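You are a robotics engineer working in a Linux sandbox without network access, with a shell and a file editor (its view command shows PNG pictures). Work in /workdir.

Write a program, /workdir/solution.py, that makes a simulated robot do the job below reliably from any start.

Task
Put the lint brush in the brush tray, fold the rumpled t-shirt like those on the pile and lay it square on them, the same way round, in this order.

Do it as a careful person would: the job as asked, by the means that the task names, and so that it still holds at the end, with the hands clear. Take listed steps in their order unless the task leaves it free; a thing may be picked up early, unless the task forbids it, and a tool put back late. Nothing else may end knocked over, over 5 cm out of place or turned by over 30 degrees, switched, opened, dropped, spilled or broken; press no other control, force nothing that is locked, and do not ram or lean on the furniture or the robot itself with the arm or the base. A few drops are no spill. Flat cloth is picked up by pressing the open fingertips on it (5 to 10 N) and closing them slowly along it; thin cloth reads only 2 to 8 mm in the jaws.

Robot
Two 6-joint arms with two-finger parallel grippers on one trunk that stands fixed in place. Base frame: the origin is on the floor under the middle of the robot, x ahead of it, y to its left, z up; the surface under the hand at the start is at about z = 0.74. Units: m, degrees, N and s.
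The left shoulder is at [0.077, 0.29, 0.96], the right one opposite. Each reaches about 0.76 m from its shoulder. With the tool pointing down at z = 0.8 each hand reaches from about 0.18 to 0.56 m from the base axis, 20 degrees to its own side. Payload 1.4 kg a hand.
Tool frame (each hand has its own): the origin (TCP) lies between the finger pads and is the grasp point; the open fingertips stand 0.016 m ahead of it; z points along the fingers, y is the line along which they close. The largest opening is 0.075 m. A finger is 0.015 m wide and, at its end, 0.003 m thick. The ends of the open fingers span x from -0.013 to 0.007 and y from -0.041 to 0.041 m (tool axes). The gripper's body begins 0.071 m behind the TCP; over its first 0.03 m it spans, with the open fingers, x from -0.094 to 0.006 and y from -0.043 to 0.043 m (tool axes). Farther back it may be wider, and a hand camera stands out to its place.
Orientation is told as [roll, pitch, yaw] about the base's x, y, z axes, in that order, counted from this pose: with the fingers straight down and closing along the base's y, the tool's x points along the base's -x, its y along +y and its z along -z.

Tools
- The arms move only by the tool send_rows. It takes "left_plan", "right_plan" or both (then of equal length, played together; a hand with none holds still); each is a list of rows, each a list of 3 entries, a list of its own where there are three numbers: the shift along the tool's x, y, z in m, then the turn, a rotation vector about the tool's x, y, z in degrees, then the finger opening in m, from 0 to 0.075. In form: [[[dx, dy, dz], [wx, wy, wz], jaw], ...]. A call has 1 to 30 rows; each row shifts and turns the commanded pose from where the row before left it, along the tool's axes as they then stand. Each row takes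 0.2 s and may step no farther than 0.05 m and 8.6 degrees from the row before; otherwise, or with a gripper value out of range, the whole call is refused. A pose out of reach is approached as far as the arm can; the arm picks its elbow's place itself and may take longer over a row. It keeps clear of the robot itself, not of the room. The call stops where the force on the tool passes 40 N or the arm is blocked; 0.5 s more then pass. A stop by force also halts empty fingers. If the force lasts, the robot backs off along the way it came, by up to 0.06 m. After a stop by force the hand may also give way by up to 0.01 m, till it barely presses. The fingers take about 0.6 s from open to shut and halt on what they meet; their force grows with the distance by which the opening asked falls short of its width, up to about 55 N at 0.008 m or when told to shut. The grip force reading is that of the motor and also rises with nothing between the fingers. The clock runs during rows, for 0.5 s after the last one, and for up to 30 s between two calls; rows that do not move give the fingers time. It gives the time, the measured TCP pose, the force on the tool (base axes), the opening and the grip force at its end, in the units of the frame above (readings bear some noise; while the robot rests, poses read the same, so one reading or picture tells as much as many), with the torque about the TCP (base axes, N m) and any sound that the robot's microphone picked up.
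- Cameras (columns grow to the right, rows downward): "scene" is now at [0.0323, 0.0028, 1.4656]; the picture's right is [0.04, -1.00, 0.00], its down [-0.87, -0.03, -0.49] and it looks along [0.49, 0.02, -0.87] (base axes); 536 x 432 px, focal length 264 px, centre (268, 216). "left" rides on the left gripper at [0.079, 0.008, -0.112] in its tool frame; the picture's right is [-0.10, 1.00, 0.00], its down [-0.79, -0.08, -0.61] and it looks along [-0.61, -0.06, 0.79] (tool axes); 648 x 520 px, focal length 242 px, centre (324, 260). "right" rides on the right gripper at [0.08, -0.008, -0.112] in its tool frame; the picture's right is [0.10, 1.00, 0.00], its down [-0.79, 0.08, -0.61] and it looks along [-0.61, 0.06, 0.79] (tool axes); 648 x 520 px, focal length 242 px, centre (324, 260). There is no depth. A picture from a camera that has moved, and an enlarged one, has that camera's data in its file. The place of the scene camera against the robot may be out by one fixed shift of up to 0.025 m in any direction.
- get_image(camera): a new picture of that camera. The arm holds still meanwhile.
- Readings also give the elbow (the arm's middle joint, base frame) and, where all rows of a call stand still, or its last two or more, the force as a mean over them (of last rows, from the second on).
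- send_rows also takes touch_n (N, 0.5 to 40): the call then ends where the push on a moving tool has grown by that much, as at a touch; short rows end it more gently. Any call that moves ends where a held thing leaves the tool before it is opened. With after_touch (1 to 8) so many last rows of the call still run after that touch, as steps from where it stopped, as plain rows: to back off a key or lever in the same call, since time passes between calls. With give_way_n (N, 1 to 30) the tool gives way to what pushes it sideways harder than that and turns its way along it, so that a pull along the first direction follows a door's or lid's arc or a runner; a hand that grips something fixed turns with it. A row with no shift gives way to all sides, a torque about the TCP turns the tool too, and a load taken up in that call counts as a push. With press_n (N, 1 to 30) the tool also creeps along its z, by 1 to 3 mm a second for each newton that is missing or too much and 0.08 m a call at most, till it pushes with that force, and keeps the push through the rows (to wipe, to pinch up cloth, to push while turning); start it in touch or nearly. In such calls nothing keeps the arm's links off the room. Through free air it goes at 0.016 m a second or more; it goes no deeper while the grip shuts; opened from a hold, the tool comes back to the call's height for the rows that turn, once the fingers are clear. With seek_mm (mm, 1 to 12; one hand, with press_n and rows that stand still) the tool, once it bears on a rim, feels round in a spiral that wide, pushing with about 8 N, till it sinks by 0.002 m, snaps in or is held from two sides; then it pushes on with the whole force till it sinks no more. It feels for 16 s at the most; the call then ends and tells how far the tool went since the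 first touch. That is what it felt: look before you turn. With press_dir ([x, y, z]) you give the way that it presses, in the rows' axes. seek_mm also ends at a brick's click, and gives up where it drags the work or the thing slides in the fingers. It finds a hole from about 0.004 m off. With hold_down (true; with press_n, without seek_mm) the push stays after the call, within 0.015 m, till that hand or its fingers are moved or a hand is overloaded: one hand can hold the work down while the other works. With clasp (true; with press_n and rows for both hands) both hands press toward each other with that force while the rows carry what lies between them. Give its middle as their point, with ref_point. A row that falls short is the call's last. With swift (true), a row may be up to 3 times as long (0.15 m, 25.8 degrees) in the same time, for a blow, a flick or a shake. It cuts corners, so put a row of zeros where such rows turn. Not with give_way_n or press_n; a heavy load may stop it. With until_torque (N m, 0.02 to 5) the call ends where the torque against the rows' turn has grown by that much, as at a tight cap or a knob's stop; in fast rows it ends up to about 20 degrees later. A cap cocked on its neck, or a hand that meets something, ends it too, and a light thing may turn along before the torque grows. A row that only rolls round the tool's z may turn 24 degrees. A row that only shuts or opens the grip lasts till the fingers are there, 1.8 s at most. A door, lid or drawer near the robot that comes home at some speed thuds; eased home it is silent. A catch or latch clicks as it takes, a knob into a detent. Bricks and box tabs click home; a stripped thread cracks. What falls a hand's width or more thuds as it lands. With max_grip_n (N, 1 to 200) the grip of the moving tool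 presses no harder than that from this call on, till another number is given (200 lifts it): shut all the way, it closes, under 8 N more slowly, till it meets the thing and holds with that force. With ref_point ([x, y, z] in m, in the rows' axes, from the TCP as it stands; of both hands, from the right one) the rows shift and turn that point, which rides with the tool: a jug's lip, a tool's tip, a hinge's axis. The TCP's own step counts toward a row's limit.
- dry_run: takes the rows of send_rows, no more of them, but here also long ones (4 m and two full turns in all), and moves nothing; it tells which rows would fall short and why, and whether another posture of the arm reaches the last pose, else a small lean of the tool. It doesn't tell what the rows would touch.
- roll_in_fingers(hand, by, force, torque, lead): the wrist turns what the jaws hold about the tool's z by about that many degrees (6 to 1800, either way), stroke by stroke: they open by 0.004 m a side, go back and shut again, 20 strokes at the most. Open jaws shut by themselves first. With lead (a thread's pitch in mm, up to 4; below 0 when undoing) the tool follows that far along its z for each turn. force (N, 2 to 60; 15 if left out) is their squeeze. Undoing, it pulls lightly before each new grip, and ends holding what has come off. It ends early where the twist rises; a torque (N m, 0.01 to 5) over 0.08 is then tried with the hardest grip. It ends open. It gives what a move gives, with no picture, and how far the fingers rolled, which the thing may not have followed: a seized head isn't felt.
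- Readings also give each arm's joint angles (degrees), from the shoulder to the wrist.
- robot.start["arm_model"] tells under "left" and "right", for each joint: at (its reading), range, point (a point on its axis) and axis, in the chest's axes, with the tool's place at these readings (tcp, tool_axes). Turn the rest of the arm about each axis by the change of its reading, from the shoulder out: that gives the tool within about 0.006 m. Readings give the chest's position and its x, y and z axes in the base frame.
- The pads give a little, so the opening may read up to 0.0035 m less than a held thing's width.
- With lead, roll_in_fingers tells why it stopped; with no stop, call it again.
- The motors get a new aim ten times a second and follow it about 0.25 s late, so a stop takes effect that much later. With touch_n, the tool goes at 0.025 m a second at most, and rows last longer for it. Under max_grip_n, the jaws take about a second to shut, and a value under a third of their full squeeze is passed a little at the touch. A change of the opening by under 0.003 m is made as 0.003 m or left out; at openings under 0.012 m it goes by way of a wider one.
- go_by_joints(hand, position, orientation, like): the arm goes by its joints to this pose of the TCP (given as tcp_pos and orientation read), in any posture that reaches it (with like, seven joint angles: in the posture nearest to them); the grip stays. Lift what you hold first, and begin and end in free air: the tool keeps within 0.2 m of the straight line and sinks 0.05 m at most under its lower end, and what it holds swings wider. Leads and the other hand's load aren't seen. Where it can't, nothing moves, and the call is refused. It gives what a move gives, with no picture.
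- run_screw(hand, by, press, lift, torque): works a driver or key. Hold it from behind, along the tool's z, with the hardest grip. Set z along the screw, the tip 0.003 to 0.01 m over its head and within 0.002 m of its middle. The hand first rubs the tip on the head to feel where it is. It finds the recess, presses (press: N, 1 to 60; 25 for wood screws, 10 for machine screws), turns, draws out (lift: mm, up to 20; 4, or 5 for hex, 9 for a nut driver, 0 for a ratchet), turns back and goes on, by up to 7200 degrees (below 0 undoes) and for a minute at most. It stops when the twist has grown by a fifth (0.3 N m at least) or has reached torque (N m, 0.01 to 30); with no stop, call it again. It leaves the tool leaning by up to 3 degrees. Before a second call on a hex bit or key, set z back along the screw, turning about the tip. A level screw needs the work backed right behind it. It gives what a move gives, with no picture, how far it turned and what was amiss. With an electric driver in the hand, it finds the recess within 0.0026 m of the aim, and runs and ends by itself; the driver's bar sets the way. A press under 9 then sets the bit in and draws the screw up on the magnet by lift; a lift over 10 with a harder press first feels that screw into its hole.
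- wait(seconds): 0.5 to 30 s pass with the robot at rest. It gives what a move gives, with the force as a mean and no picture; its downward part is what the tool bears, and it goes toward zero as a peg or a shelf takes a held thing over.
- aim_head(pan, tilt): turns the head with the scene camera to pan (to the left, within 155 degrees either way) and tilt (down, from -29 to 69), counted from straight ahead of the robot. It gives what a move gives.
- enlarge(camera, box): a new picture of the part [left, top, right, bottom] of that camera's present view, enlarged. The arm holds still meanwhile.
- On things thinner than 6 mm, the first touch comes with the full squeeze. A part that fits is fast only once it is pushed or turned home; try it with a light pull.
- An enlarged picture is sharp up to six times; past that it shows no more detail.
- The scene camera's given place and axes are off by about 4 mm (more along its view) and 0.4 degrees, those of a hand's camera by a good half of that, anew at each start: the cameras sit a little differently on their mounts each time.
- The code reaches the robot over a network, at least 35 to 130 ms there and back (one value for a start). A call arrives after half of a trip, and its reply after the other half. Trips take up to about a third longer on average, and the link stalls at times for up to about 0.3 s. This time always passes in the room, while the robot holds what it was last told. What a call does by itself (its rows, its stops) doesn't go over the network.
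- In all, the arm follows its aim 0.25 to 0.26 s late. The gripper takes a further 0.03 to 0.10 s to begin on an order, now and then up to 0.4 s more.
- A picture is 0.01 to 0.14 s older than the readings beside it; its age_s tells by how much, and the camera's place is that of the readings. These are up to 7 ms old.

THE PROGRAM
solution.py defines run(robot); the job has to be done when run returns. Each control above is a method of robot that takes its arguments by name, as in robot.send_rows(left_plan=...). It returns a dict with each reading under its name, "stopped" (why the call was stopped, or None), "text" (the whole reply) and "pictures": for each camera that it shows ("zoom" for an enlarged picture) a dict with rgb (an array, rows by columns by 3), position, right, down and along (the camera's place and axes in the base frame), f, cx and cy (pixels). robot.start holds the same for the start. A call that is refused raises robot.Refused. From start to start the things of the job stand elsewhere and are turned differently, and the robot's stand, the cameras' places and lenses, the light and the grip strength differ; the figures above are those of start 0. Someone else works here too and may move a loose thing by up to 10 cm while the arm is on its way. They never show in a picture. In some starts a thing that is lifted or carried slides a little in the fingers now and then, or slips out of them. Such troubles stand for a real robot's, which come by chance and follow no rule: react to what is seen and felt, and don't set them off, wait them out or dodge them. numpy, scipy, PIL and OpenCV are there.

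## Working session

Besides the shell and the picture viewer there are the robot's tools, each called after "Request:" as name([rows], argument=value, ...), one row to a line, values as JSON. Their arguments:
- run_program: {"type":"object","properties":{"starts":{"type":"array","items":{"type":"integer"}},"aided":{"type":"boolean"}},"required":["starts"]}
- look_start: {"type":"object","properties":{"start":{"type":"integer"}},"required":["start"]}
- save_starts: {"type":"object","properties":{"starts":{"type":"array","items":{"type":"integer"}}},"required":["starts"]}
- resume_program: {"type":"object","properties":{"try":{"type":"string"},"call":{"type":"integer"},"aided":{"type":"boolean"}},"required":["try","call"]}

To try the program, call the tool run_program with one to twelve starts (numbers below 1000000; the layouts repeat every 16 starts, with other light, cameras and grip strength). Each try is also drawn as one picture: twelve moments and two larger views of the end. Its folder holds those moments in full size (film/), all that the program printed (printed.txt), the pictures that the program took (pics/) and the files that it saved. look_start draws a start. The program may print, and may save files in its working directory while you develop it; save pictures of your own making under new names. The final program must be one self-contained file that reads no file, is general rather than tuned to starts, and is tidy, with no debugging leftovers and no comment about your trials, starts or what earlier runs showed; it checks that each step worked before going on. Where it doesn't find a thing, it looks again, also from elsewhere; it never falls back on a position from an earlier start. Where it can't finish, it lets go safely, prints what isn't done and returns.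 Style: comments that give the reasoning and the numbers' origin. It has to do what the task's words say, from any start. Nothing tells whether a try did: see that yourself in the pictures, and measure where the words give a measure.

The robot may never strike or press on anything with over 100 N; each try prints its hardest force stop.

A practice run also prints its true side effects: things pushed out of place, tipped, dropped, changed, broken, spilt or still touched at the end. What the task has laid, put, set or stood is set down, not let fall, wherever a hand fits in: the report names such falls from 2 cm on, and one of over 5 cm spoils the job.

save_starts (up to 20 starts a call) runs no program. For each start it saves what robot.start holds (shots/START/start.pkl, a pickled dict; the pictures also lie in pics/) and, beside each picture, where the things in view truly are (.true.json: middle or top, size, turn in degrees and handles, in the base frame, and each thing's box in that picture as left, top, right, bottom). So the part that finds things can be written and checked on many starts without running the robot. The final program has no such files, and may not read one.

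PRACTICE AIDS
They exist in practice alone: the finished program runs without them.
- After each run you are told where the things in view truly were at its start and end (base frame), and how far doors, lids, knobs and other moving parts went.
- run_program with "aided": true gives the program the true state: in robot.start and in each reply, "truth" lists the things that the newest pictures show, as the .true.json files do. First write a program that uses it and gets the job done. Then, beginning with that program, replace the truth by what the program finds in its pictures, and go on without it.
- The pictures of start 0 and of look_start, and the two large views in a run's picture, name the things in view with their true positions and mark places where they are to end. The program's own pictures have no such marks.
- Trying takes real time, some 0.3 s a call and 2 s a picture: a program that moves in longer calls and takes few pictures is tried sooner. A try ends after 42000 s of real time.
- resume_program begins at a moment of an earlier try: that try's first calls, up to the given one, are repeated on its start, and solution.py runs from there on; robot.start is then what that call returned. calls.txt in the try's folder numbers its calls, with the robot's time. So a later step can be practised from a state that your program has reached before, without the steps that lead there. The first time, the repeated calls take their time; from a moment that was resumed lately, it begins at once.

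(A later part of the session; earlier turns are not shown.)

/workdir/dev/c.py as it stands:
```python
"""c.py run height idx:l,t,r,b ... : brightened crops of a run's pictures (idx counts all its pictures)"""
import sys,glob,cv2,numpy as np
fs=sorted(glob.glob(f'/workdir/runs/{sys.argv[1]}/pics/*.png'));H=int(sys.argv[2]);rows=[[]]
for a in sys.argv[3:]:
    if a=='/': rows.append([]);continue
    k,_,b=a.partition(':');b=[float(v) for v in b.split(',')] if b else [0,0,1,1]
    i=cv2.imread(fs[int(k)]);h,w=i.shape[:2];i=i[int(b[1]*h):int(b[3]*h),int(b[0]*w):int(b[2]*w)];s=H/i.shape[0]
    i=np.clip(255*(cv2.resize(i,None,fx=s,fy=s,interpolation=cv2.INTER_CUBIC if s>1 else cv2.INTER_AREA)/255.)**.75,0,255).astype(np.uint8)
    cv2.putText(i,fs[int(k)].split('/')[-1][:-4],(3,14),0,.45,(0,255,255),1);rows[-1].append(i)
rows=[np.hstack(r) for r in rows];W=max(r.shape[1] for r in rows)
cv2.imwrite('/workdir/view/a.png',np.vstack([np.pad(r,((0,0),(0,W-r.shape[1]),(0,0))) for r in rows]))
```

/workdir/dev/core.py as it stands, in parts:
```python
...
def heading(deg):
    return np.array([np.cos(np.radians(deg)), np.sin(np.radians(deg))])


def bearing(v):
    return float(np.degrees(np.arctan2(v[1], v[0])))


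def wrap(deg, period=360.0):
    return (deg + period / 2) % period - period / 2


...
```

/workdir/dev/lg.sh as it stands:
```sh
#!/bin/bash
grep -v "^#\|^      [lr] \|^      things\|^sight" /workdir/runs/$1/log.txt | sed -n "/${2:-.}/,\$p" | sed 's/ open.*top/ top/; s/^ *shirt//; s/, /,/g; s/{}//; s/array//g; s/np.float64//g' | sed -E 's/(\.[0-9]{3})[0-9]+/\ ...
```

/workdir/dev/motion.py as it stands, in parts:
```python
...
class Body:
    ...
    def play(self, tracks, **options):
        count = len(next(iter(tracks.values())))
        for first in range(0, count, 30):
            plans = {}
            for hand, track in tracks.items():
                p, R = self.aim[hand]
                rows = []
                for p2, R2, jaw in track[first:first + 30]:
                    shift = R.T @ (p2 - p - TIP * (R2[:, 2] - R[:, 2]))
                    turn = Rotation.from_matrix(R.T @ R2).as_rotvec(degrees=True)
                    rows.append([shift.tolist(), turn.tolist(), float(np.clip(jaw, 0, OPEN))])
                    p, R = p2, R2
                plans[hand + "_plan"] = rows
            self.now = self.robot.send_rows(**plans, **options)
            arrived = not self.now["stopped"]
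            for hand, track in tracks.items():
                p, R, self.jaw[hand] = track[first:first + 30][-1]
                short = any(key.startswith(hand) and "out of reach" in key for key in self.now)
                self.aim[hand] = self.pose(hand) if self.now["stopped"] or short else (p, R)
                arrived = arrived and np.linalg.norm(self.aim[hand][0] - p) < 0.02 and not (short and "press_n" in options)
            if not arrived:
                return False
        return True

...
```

View /workdir/view/a.png

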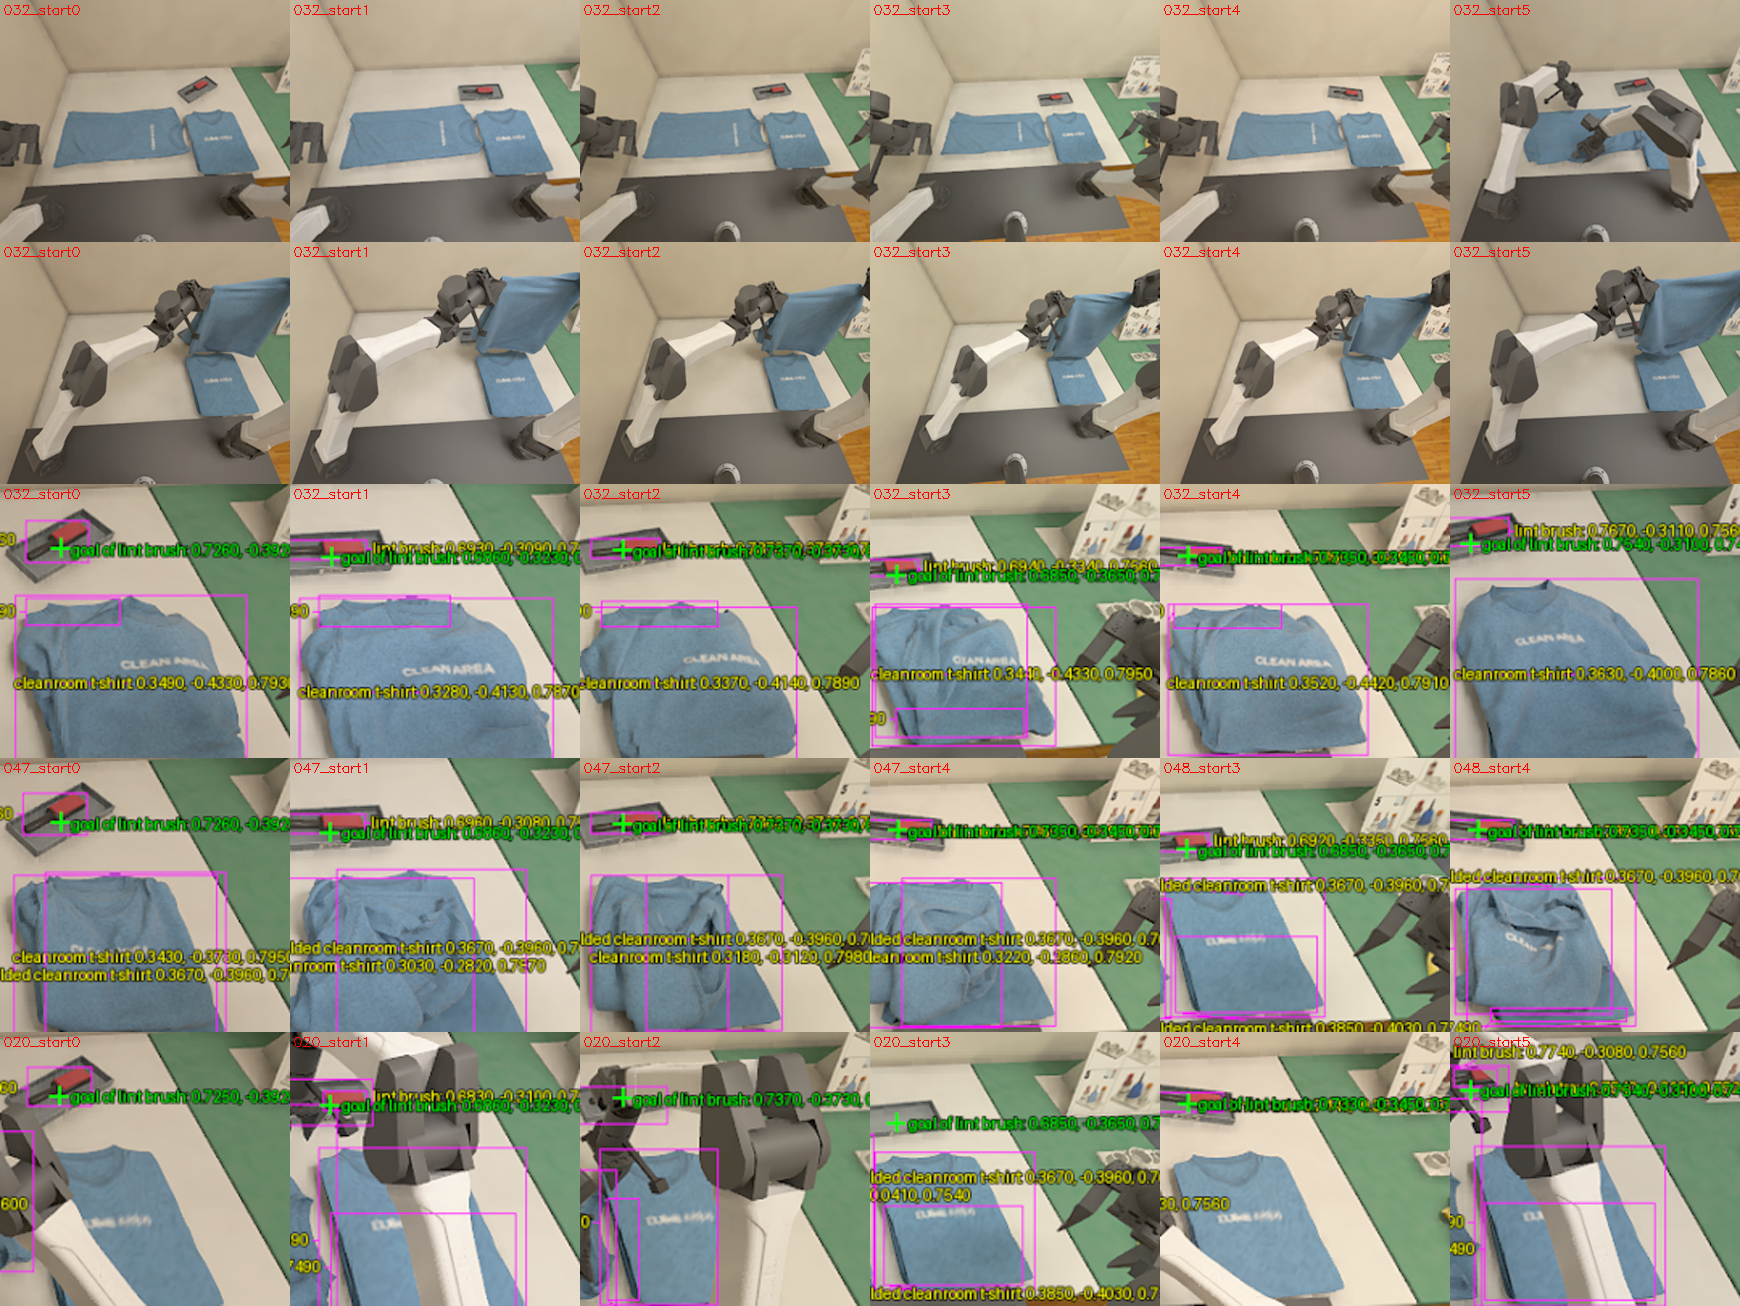

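```bash
cd /workdir; sed -n '/state packet/,$p' runs/054_start11/log.txt | grep -v "things" | sed 's/send_rows//; s/_plan//g; s/real=[0-9]*//;s/ open.*top/ top/;s/, /,/g' | awk 'NR<5||/^pinched left/{p=1} NR==5{p=0} p' | cut -c1-150; n=$(ls runs/054_start11/pics/*.png | wc -l); python3 dev/c.py 054_start11 400 $((n-10)) $((n-8)):.1,0,.9,.9 $((n-7)):.1,0,.9,.9 / $((n-5)) $((n-3)) $((n-1))
```

```text
== state packet after call 184
#185 enlarge {'camera': 'scene','box': [89,131,486,325]} t=None 
      shirt [[0.366,0.069,0.746],[0.454,0.085,0.751],[0.371,-0.019,0.761],[0.309,-0.059,0.749]] neck [0.393,0.094,0.75] top 0.807 {}
packet -2.0 (array([0.22173329,0.02077674]),array([0.5125509 ,0.01047527])) hang 0.238 band 0.096 wide 0.328 (array([ 0.36389874,-0.03545574]),-177.81
pinched left deep 0.0628 of 0.05 width 0.0066
pinched right deep 0.0317 of 0.03 width 0.0046
#197  {'left': 9,'right': 9} t=326.4 
      l [0.2997,-0.0146,0.9564] [-9.8,-15.4,37.8] F [0.6,0.1,-3.4] w 0.0062 g 41.7
      r [0.513,-0.0646,0.9524] [4.5,-49.8,82.7] F [5.1,1.9,-1.4] w 0.0046 g 32.6
#198 enlarge {'camera': 'scene','box': [89,131,486,325]} t=None 
      shirt [[0.399,0.022,0.927],[0.484,0.035,0.924],[0.399,-0.033,0.866],[0.334,-0.051,0.858]] neck [0.415,0.04,0.94] top 1.003 {}
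#199  {'left': 11,'right': 11} t=329.5 
      l [0.3617,0.1224,1.058] [-41.2,-40.6,-6.5] F [-1.9,-0.9,-3.6] w 0.0061 g 31.6
      r [0.366,-0.1174,1.0737] [39.0,-42.3,10.0] F [0.3,-1.1,-0.9] w 0.0045 g 32.2
#200  {'left': 1,'right': 1} t=330.3 
      l [0.3637,0.1177,1.066] [-41.4,-41.6,-6.9] F [-3.9,1.1,-3.0] w 0.0061 g 31.7
      r [0.364,-0.1185,1.068] [39.0,-42.0,9.8] F [5.2,-0.6,2.8] w 0.0045 g 32.3
#201 enlarge {'camera': 'scene','box': [154,154,367,281]} t=None 
      shirt [[0.4,0.036,1.08],[0.434,-0.05,1.028],[0.388,-0.007,0.941],[0.37,0.055,0.979]] neck [0.42,0.042,1.069] top 1.136 {}
hang [ 0.37  -0.     1.058] drop 0.274 [[-0.013,0.124],[-0.101,0.134],[-0.145,0.142]] [-0.046  0.063]
carry 0.21269456452193347 [ 0.20569516 -0.43860289] [ 0.4259635  -0.35525631]
#202  {'left': 18,'right': 18} t=334.6 
      l [0.2109,-0.3147,1.062] [-66.5,-32.0,-12.6] F [-4.3,11.1,-4.0] w 0.0058 g 31.1
      r [0.2018,-0.5355,1.0712] [-10.0,-28.0,-8.0] F [1.8,1.7,-1.5] w 0.0045 g 32.1
#203  {'left': 1,'right': 1} t=335.4 
      l [0.207,-0.3175,1.0624] [-66.5,-32.0,-12.6] F [-2.0,6.4,-2.4] w 0.0058 g 30.6
      r [0.1997,-0.5399,1.072] [-10.2,-27.9,-8.1] F [0.5,4.2,-3.9] w 0.0045 g 32.5
#204 get_image {'camera': 'scene'} t=None 
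      shirt [[0.232,-0.418,1.077],[0.27,-0.504,1.019],[0.217,-0.457,0.929],[0.189,-0.393,0.978]] neck [0.267,-0.405,1.054] top 1.115 {}
#205  {'left': 15,'right': 15} t=339.1 
      l [0.4026,-0.2339,0.8373] [-41.5,-41.7,-20.3] F [-4.2,2.5,2.1] w 0.0058 g 29.9
      r [0.4096,-0.4726,0.8507] [16.2,-30.8,4.3] F [-5.6,3.7,0.6] w 0.0045 g 32.1
#206  {'left': 1,'right': 1} t=339.9 
      l [0.4137,-0.239,0.8402] [-42.5,-42.3,-19.6] F [-7.2,6.1,1.1] w 0.0058 g 29.8
      r [0.418,-0.4693,0.8465] [15.7,-31.6,5.2] F [-1.5,0.2,1.1] w 0.0045 g 32.0
#207  {'right': 1} t=340.6 
      r [0.4184,-0.469,0.8452] [15.4,-31.8,5.4] F [1.6,-1.7,1.3] w 0.0045 g 32.4
#208  {'left': 2,'right': 2} t=341.6 
      l [0.4195,-0.2381,0.8216] [-45.6,-39.8,-15.2] F [-1.4,-0.1,1.6] w 0.0058 g 30.7
      r [0.4256,-0.4683,0.8245] [20.1,-23.6,5.2] F [-4.6,4.8,0.3] w 0.0045 g 31.8
#209 enlarge {'camera': 'scene','box': [305,183,470,319]} t=None 
      shirt [[0.453,-0.33,0.827],[0.473,-0.404,0.787],[0.313,-0.398,0.786],[0.341,-0.325,0.813]] neck [0.469,-0.311,0.807] top 0.885 {}
#210  {'left': 8,'right': 8} t=344.5 
      l [0.4131,-0.1765,0.8888] [-45.4,-39.2,-13.6] F [5.6,-6.8,-1.3] w 0.0298 g 0.0
      r [0.4091,-0.5003,0.8991] [21.0,-21.9,5.3] F [1.1,-0.2,-2.6] w 0.0294 g 0.0
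#211  {'left': 7,'right': 7} t=346.6 
      l [0.3498,-0.074,0.9369] [-8.6,-18.0,-28.2] F [7.7,-9.3,1.8] w 0.0298 g 0.1
      r [0.3499,-0.5209,0.9831] [0.5,-0.3,-29.9] F [-9.2,6.1,-5.2] w 0.0294 g 0.3
#212  {'left': 13,'right': 13} t=349.9 
      l [0.2,0.3314,1.0315] [1.4,-14.4,0.4] F [1.0,-2.5,0.1] w 0.0749 g 0.1
      r [0.1821,-0.4842,1.0077] [-0.4,-10.4,-50.3] F [1.7,-1.9,0.3] w 0.075 g 0.1
== state done after call 212
#213 enlarge {'camera': 'scene','box': [89,131,486,325]} t=None 
      shirt [[0.45,-0.334,0.794],[0.473,-0.405,0.787],[0.313,-0.398,0.786],[0.34,-0.324,0.812]] neck [0.464,-0.315,0.781] top 0.838 {}
#214 enlarge {'camera': 'scene','box': [305,183,470,319]} t=None 
      shirt [[0.45,-0.334,0.794],[0.473,-0.405,0.787],[0.313,-0.398,0.786],[0.34,-0.324,0.812]] neck [0.464,-0.315,0.781] top 0.838 {}
```

View /workdir/view/a.png

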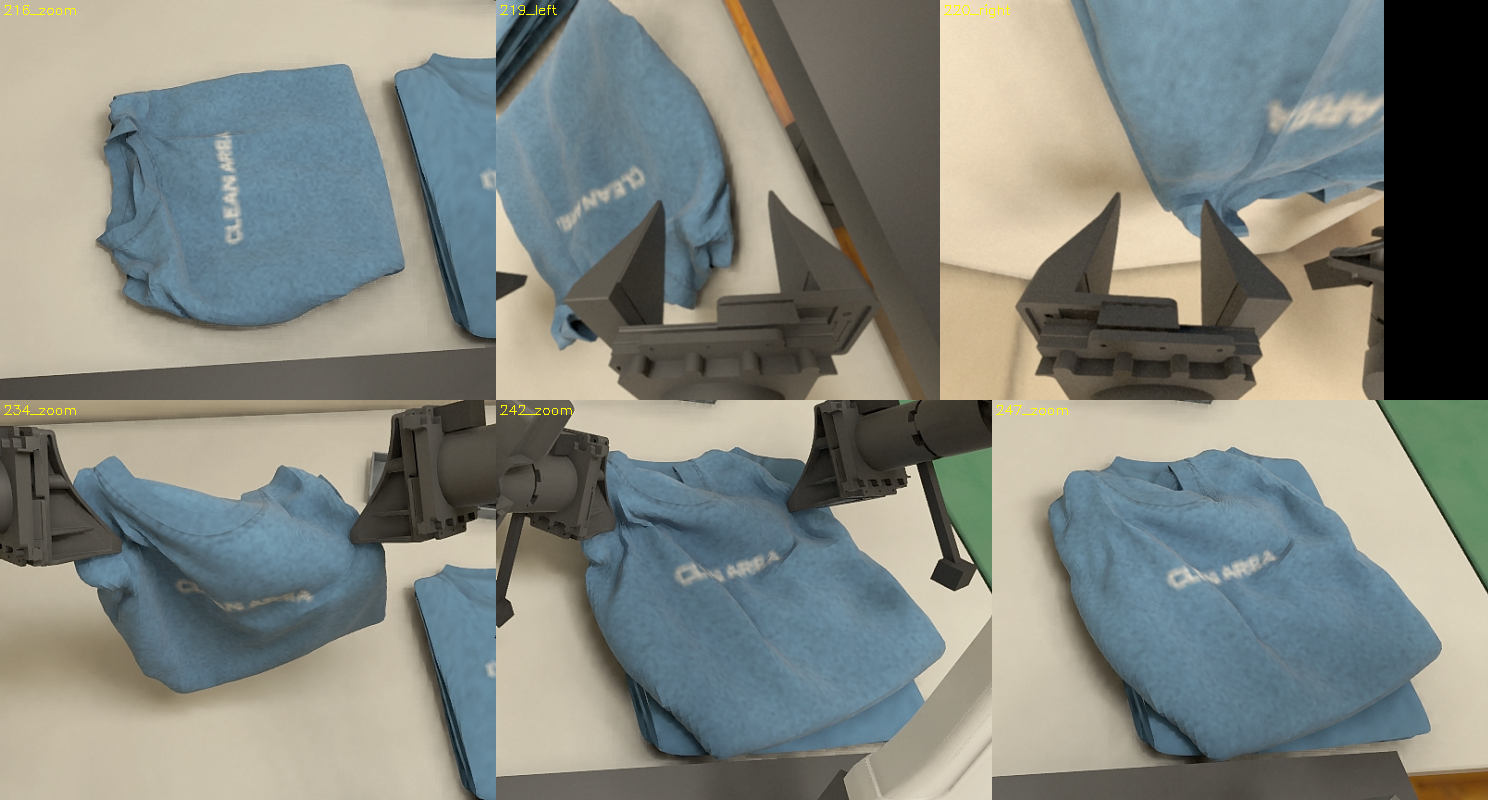

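```bash
cd /workdir; for s in 0 1 2 3 4 5; do echo == $s; dev/lg.sh 032_start$s 'state strip' | grep -v "^==" | cut -c1-150; done; sed -n 1,27p dev/planD.py | cut -c1-250
```

```text
== 0
 [[0.551,0.408,0.742],[0.32,0.421,0.742],[0.507,-0.078,0.741],[0.447,-0.134,0.746]] neck [0.378,-0.233,0.742] top 0.773 
strip 91.9 91.1 0.3 0.682 (([0.279,0.109]),([0.570,0.117]))
carry {'left': ([0.563  ,0.100]),'right': ([0.287,0.106])} [ 0.188  -0.398] [ 0.545  -0.398] 0.279
 [[0.465,-0.156,0.853],[0.248,-0.307,0.85],[0.316,-0.293,0.93],[0.527,-0.187,0.884]] neck [0.273,-0.372,0.89] top 1.211 
 [[0.48,-0.258,0.858],[0.491,-0.53,0.84],[0.509,-0.47,0.921],[0.513,-0.24,0.89]] neck [0.551,-0.543,0.884] top 1.204 
 [[0.496,-0.271,0.844],[0.506,-0.541,0.837],[0.523,-0.48,0.916],[0.523,-0.253,0.877]] neck [0.568,-0.554,0.882] top 1.201 
 [[0.411,-0.266,0.782],[0.438,-0.536,0.776],[0.43,-0.476,0.785],[0.43,-0.252,0.762]] neck [0.504,-0.54,0.771] top 0.834 
 [[0.411,-0.266,0.782],[0.438,-0.536,0.776],[0.431,-0.476,0.785],[0.43,-0.252,0.761]] neck [0.504,-0.54,0.771] top 0.835 
== 1
 [[0.517,0.414,0.742],[0.322,0.418,0.742],[0.503,-0.09,0.741],[0.447,-0.138,0.742]] neck [0.402,-0.246,0.742] top 0.778 
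strip 93.8 92.5 0.306 0.688 (([0.285,0.104]),([0.586,0.120]))
carry {'left': ([0.562,0.111]),'right': ([0.282,0.104])} [ 0.185 -0.397] [ 0.542  -0.392] 0.283
 [[0.504,-0.152,0.885],[0.217,-0.289,0.848],[0.302,-0.254,0.941],[0.521,-0.19,0.941]] neck [0.333,-0.325,0.89] top 1.211 
 [[0.487,-0.257,0.884],[0.491,-0.572,0.838],[0.482,-0.463,0.931],[0.503,-0.258,0.931]] neck [0.551,-0.454,0.884] top 1.206 
 [[0.494,-0.263,0.895],[0.513,-0.563,0.835],[0.496,-0.456,0.93],[0.513,-0.265,0.942]] neck [0.561,-0.44,0.886] top 1.214 
 [[0.417,-0.241,0.742],[0.42,-0.55,0.741],[0.383,-0.474,0.783],[0.422,-0.256,0.778]] neck [0.505,-0.48,0.781] top 0.826 
 [[0.417,-0.24,0.742],[0.42,-0.549,0.741],[0.383,-0.474,0.783],[0.422,-0.256,0.778]] neck [0.505,-0.48,0.781] top 0.824 
== 2
 [[0.565,0.408,0.742],[0.389,0.415,0.742],[0.506,-0.106,0.741],[0.442,-0.127,0.754]] neck [0.39,-0.232,0.742] top 0.768 
strip 91.1 90.9 0.295 0.695 (([0.281,0.098]),([0.578,0.103]))
carry {'left': ([0.569,0.110]),'right': ([0.281,0.108])} [ 0.183 -0.396] [ 0.540 -0.394] 0.291
 [[0.485,-0.137,0.874],[0.251,-0.292,0.854],[0.308,-0.301,0.91],[0.537,-0.174,0.908]] neck [0.292,-0.34,0.884] top 1.209 
 [[0.489,-0.218,0.878],[0.482,-0.491,0.855],[0.523,-0.483,0.908],[0.513,-0.211,0.903]] neck [0.535,-0.514,0.883] top 1.205 
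 [[0.504,-0.245,0.862],[0.502,-0.506,0.85],[0.538,-0.497,0.905],[0.529,-0.231,0.891]] neck [0.548,-0.529,0.88] top 1.202 
 [[0.409,-0.247,0.76],[0.439,-0.513,0.787],[0.454,-0.472,0.79],[0.436,-0.228,0.741]] neck [0.463,-0.51,0.783] top 0.829 
 [[0.41,-0.248,0.76],[0.439,-0.513,0.787],[0.455,-0.473,0.79],[0.436,-0.228,0.741]] neck [0.463,-0.51,0.783] top 0.829 
== 3
 [[0.573,0.407,0.743],[0.348,0.41,0.742],[0.506,-0.075,0.741],[0.446,-0.123,0.754]] neck [0.393,-0.234,0.742] top 0.772 
strip 92.0 89.9 0.281 0.699 (([0.283,0.108]),([0.564,0.112]))
carry {'left': ([0.540,0.100]),'right': ([0.284,0.103])} [ 0.188 -0.408] [ 0.545 -0.403] 0.259
 [[0.507,-0.157,0.847],[0.305,-0.258,0.834],[0.326,-0.285,0.953],[0.529,-0.198,0.931]] neck [0.307,-0.351,0.9] top 1.202 
 [[0.51,-0.235,0.853],[0.5,-0.479,0.822],[0.539,-0.495,0.951],[0.532,-0.261,0.924]] neck [0.568,-0.525,0.907] top 1.201 
 [[0.505,-0.232,0.852],[0.509,-0.476,0.816],[0.547,-0.494,0.944],[0.528,-0.262,0.918]] neck [0.578,-0.524,0.901] top 1.195 
 [[0.473,-0.248,0.777],[0.477,-0.493,0.784],[0.418,-0.495,0.788],[0.423,-0.264,0.787]] neck [0.504,-0.526,0.782] top 0.833 
 [[0.473,-0.247,0.778],[0.477,-0.493,0.783],[0.418,-0.495,0.788],[0.423,-0.264,0.787]] neck [0.504,-0.526,0.782] top 0.833 
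== 4
 [[0.561,0.409,0.742],[0.329,0.41,0.743],[0.508,-0.085,0.741],[0.484,-0.133,0.741]] neck [0.391,-0.238,0.742] top 0.776 
strip 92.3 89.9 0.287 0.688 (([0.281,0.101]),([0.566,0.107  ]))
carry {'left': ([0.553 ,0.111]),'right': ([0.279,0.110])} [ 0.187 -0.396] [ 0.544  -0.393] 0.277
 [[0.468,-0.15,0.86],[0.263,-0.277,0.839],[0.316,-0.303,0.913],[0.508,-0.197,0.897]] neck [0.291,-0.363,0.878] top 1.194 
 [[0.476,-0.242,0.862],[0.485,-0.504,0.825],[0.522,-0.501,0.9],[0.537,-0.247,0.908]] neck [0.559,-0.525,0.876] top 1.187 
 [[0.482,-0.259,0.862],[0.511,-0.515,0.824],[0.539,-0.505,0.902],[0.548,-0.247,0.913]] neck [0.571,-0.524,0.877] top 1.188 
 [[0.419,-0.253,0.778],[0.45,-0.497,0.781],[0.451,-0.555,0.79],[0.453,-0.265,0.792]] neck [0.5,-0.54,0.773] top 0.831 
 [[0.419,-0.253,0.778],[0.45,-0.497,0.781],[0.452,-0.555,0.788],[0.453,-0.265,0.791]] neck [0.5,-0.539,0.772] top 0.83 
== 5
 [[0.569,0.388,0.743],[0.349,0.245,0.742],[0.388,-0.239,0.748],[0.382,-0.054,0.741]] neck [0.521,-0.27,0.775] top 0.812 
strip 96.0 91.4 0.313 0.703 (([0.257,0.057]),([0.592,0.079]))
carry {'left': ([0.563,0.085]),'right': ([0.251,0.053])} [ 0.178 -0.399] [ 0.535 -0.399] 0.318
 [[0.537,-0.124,0.874],[0.197,-0.247,0.915],[0.249,-0.254,0.87],[0.435,-0.245,0.908]] neck [0.465,-0.254,0.777] top 1.175 
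 [[0.475,-0.23,0.905],[0.525,-0.617,0.972],[0.472,-0.561,0.936],[0.521,-0.362,0.942]] neck [0.547,-0.381,0.81] top 1.236 
 [[0.488,-0.236,0.835],[0.559,-0.625,0.915],[0.511,-0.573,0.877],[0.544,-0.337,0.853]] neck [0.582,-0.4,0.747] top 1.179 
 [[0.417,-0.233,0.743],[0.342,-0.576,0.749],[0.405,-0.546,0.761],[0.463,-0.312,0.786]] neck [0.584,-0.381,0.751] top 0.837 
 [[0.417,-0.234,0.742],[0.342,-0.576,0.749],[0.406,-0.546,0.76],[0.464,-0.312,0.785]] neck [0.584,-0.381,0.75] top 0.825 
from cloth import *


def hang(body, pile, right_yaw=15, line_yaws=(-20, 50)):
    plan = body.look()
    mask = shirt_mask(plan, pile.mask)
    side = FarSide(plan, mask)
    if side.sharp > 0.009 and 0.13 < side.inward < 0.225:
        shoulder = side.top[np.argmin(np.abs(np.linalg.norm(side.top - side.collar, axis=1) - 0.084))]
    else:
        shoulder = side.shoulder(0.09)
    hem = ends_of_line(plan, mask, side.corner - 0.088 * side.across, side.axis)[1]
    turned = bearing(side.across)
    body.robot.log('turn', 'area', round(mask.sum() * Plan.CELL ** 2, 4), side.collar, *np.round([side.sharp, side.inward, side.length, turned], 3), hem, shoulder)
    take(body, plan, pile, {"left": Grip(hem, -side.axis, min(turned, 0) - 14, dip=3), "right": Grip(shoulder, side.axis, turned + right_yaw, 0.009, 0.046)})
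    line = Line(body, min(np.linalg.norm(hem - shoulder) - 0.045, 0.6), dict(zip(HANDS, line_yaws)))
    line.move([(0.53, 0.93, 0.01)])
    return line


def lay_strip(body, line, lag=0.018, near=0.255, width=0.286, out=0.6, top=1.32, low=0.0, bulge=0.03):
    line.move([(0.52, top - 0.05, 0.03), (0.52, top, 0)], rest=1)
    line.tighten(lag)
    body.robot.get_image(camera="scene")
    turn = TABLE + width + low
    line.move([(0.5, top + 0.01, 0), (out, top - 0.02, 0), (out - 0.06, 1.22, 0.003), (near + 0.06, turn + 0.045, 0.005), (near, turn, 0.008)], step=[0.02, 0.04, 0.04, 0.035, 0.02], rest=1)
    body.robot.get_image(camera="scene")
```

```bash
cd /workdir/dev; cat > /tmp/tr.py <<'E'
import sys;sys.path.insert(0,'/workdir/dev')
from core import *
def roll(way,back=.17,c=.115,half=.125,head=-90):
    out=[]
    pts=np.concatenate([np.linspace(a,b,20,endpoint=False) for a,b in zip(way,way[1:])]+[[way[-1]]])
    for p,q in zip(pts,pts[1:]):
        r=back*heading(head)+half*heading(head+90);d=q-p
        w=(r[0]*d[1]-r[1]*d[0])/(r@r+c*c);v=d-w*np.array([-r[1],r[0]]);head+=np.degrees(w)
        out.append((q,head,q-2*half*heading(head+90),wrap(bearing(v)-head)))
    return out
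ims=[]
for way in ([(.5,-.18),(.58,-.26),(.59,-.36),(.53,-.45),(.4,-.51),(.22,-.52)],[(.5,-.18),(.6,-.2),(.65,-.28),(.62,-.38),(.52,-.47),(.38,-.52),(.22,-.52)],[(.5,-.18),(.62,-.15),(.7,-.2),(.68,-.3),(.56,-.41),(.4,-.48),(.22,-.52)]):
    o=roll(np.array(way));im=np.full((380,480,3),255,np.uint8);P=lambda p:(int((.25-p[1])*500),int((.86-p[0])*500))
    cv2.rectangle(im,P((.18,-.256)),P((.54,-.54)),(255,0,0),2);cv2.rectangle(im,P((.62,-.23)),P((.73,-.48)),(99,99,99),2)
    for q,h,a,f in o[19::20]:
        print(q.round(2),round(h),a.round(2),round(f));u,s=heading(h),heading(h+90);k=[q+.04*u+.02*s,a+.04*u-.02*s,a-.32*u-.02*s,q-.32*u+.02*s]
        cv2.polylines(im,[np.array([P(p) for p in k])],True,tuple(int(v) for v in np.random.randint(0,200,3)))
    print();ims.append(im)
cv2.imwrite('/workdir/view/a.png',np.hstack(ims))
E
python3 /tmp/tr.py
```

```text
[ 0.58 -0.26] -87 [ 0.33 -0.27] 38
[ 0.59 -0.36] -97 [ 0.34 -0.33] 31
[ 0.53 -0.45] -115 [ 0.3  -0.34] 24
[ 0.4  -0.51] -142 [ 0.25 -0.31] 22
[ 0.22 -0.52] -173 [ 0.19 -0.27] 26

[ 0.6 -0.2] -77 [ 0.36 -0.25] 43
[ 0.65 -0.28] -82 [ 0.4  -0.31] 34
[ 0.62 -0.38] -100 [ 0.37 -0.34] 25
[ 0.52 -0.47] -124 [ 0.31 -0.33] 22
[ 0.38 -0.52] -151 [ 0.26 -0.3 ] 24
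[ 0.22 -0.52] -177 [ 0.21 -0.27] 26

[ 0.62 -0.15] -68 [ 0.39 -0.24] 49
[ 0.7 -0.2] -68 [ 0.47 -0.29] 36
[ 0.68 -0.3 ] -87 [ 0.43 -0.31] 21
[ 0.56 -0.41] -119 [ 0.34 -0.29] 19
[ 0.4  -0.48] -149 [ 0.27 -0.26] 25
[ 0.22 -0.52] -175 [ 0.2  -0.27] 30
```

View /workdir/view/a.png

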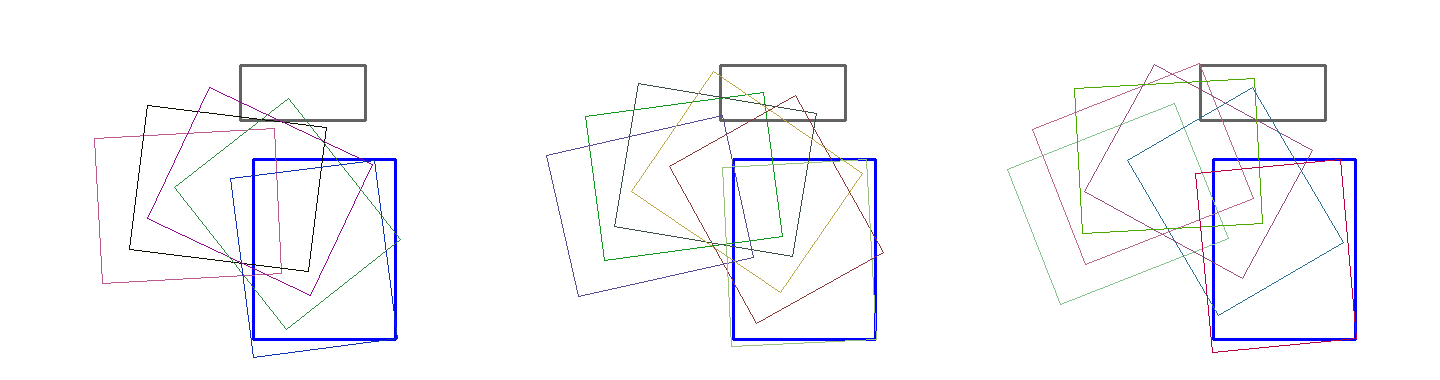

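```bash
cd /workdir; ls; ls dev; wc -l dev/*.py; cat solution.py; cat runs/052_start4/solution.py
```

```text
dev
pics
runs
shots
solution.py
start0
view
__pycache__
base.py
brush.py
c.py
clear.py
cloth.py
core.py
dbg.py
fake.py
fin.py
fold.py
kin.py
lays.py
lg.sh
m.py
mont.py
motion.py
old
planD.py
planP.py
planQ.py
planU.py
probe2.pkl
probe_data.pkl
seq.py
shape.py
sights.py
sim.py
sp.py
st.py
stage.py
t1.py
top.py
v.py
z.py
zs.py
    79 dev/base.py
   155 dev/brush.py
    11 dev/c.py
    27 dev/clear.py
   160 dev/cloth.py
   259 dev/core.py
    34 dev/dbg.py
    34 dev/fake.py
    19 dev/fin.py
   185 dev/fold.py
    46 dev/kin.py
    11 dev/lays.py
     5 dev/m.py
    17 dev/mont.py
   250 dev/motion.py
    81 dev/planD.py
   180 dev/planP.py
   107 dev/planQ.py
    38 dev/planU.py
    19 dev/seq.py
   145 dev/shape.py
    38 dev/sights.py
    33 dev/sim.py
    14 dev/sp.py
    18 dev/st.py
    16 dev/stage.py
    18 dev/t1.py
    23 dev/top.py
    10 dev/v.py
     9 dev/z.py
     6 dev/zs.py
  2047 total
import sys;sys.path.insert(0,'/workdir/dev')
from fold import *
import dbg,traceback
def run(robot):
    robot=dbg.Spy(robot);b=Body(robot);k=dbg.which(robot)%6
    how=dict(zip(('out','mid'),[(.73,.68),(.75,.72),(.76,.76)][k%3]))
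    try:
        b.face_table();b.park();stow_brush(b);pile=b.pile=Pile(b.look());dbg.state(b,'brush')
        spread(b,pile,**how)
        for n in range(5):
            dbg.state(b,f'down{n}');plan=b.look();lay=Lay(plan,pile);robot.log('lay',lay.face_up,lay.neat(),{k:round(float(v),3) for k,v in lay.measures.items()})
            if n and n%2==0 and not lay.face_up and (lay.measures['sleeve']>.06 and .09<lay.measures['collar']<.155 or n==4): break
            turn_over(b,pile,plan,**how)
        fold_far(b,pile,lay);dbg.state(b,'strip')
        s=fold_collar(b,pile);robot.log('S',s);dbg.state(b,'packet')
        stack(b,pile,*s);dbg.state(b,'done')
    except Exception as e: print(repr(e),traceback.format_exc().split('\n')[-6:-3]);b.give_up_hold()
    b.look();b.look((.16,.62,-.6,-.2))
import sys;sys.path.insert(0,'/workdir/dev')
from planQ import *
import dbg,traceback
def run(robot):
    robot=dbg.Spy(robot);b=Body(robot);dbg.restore(b,'/workdir/runs/048_start4/state_strip.pkl');pile=b.pile
    try:
        s=fold_collar(b,pile);robot.log('S',s);dbg.state(b,'packet')
        stack(b,pile,*s);dbg.state(b,'done')
    except Exception as e: print(repr(e),traceback.format_exc().split('\n')[-6:-3]);b.give_up_hold()
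    b.look();b.look((.16,.62,-.6,-.2))
```

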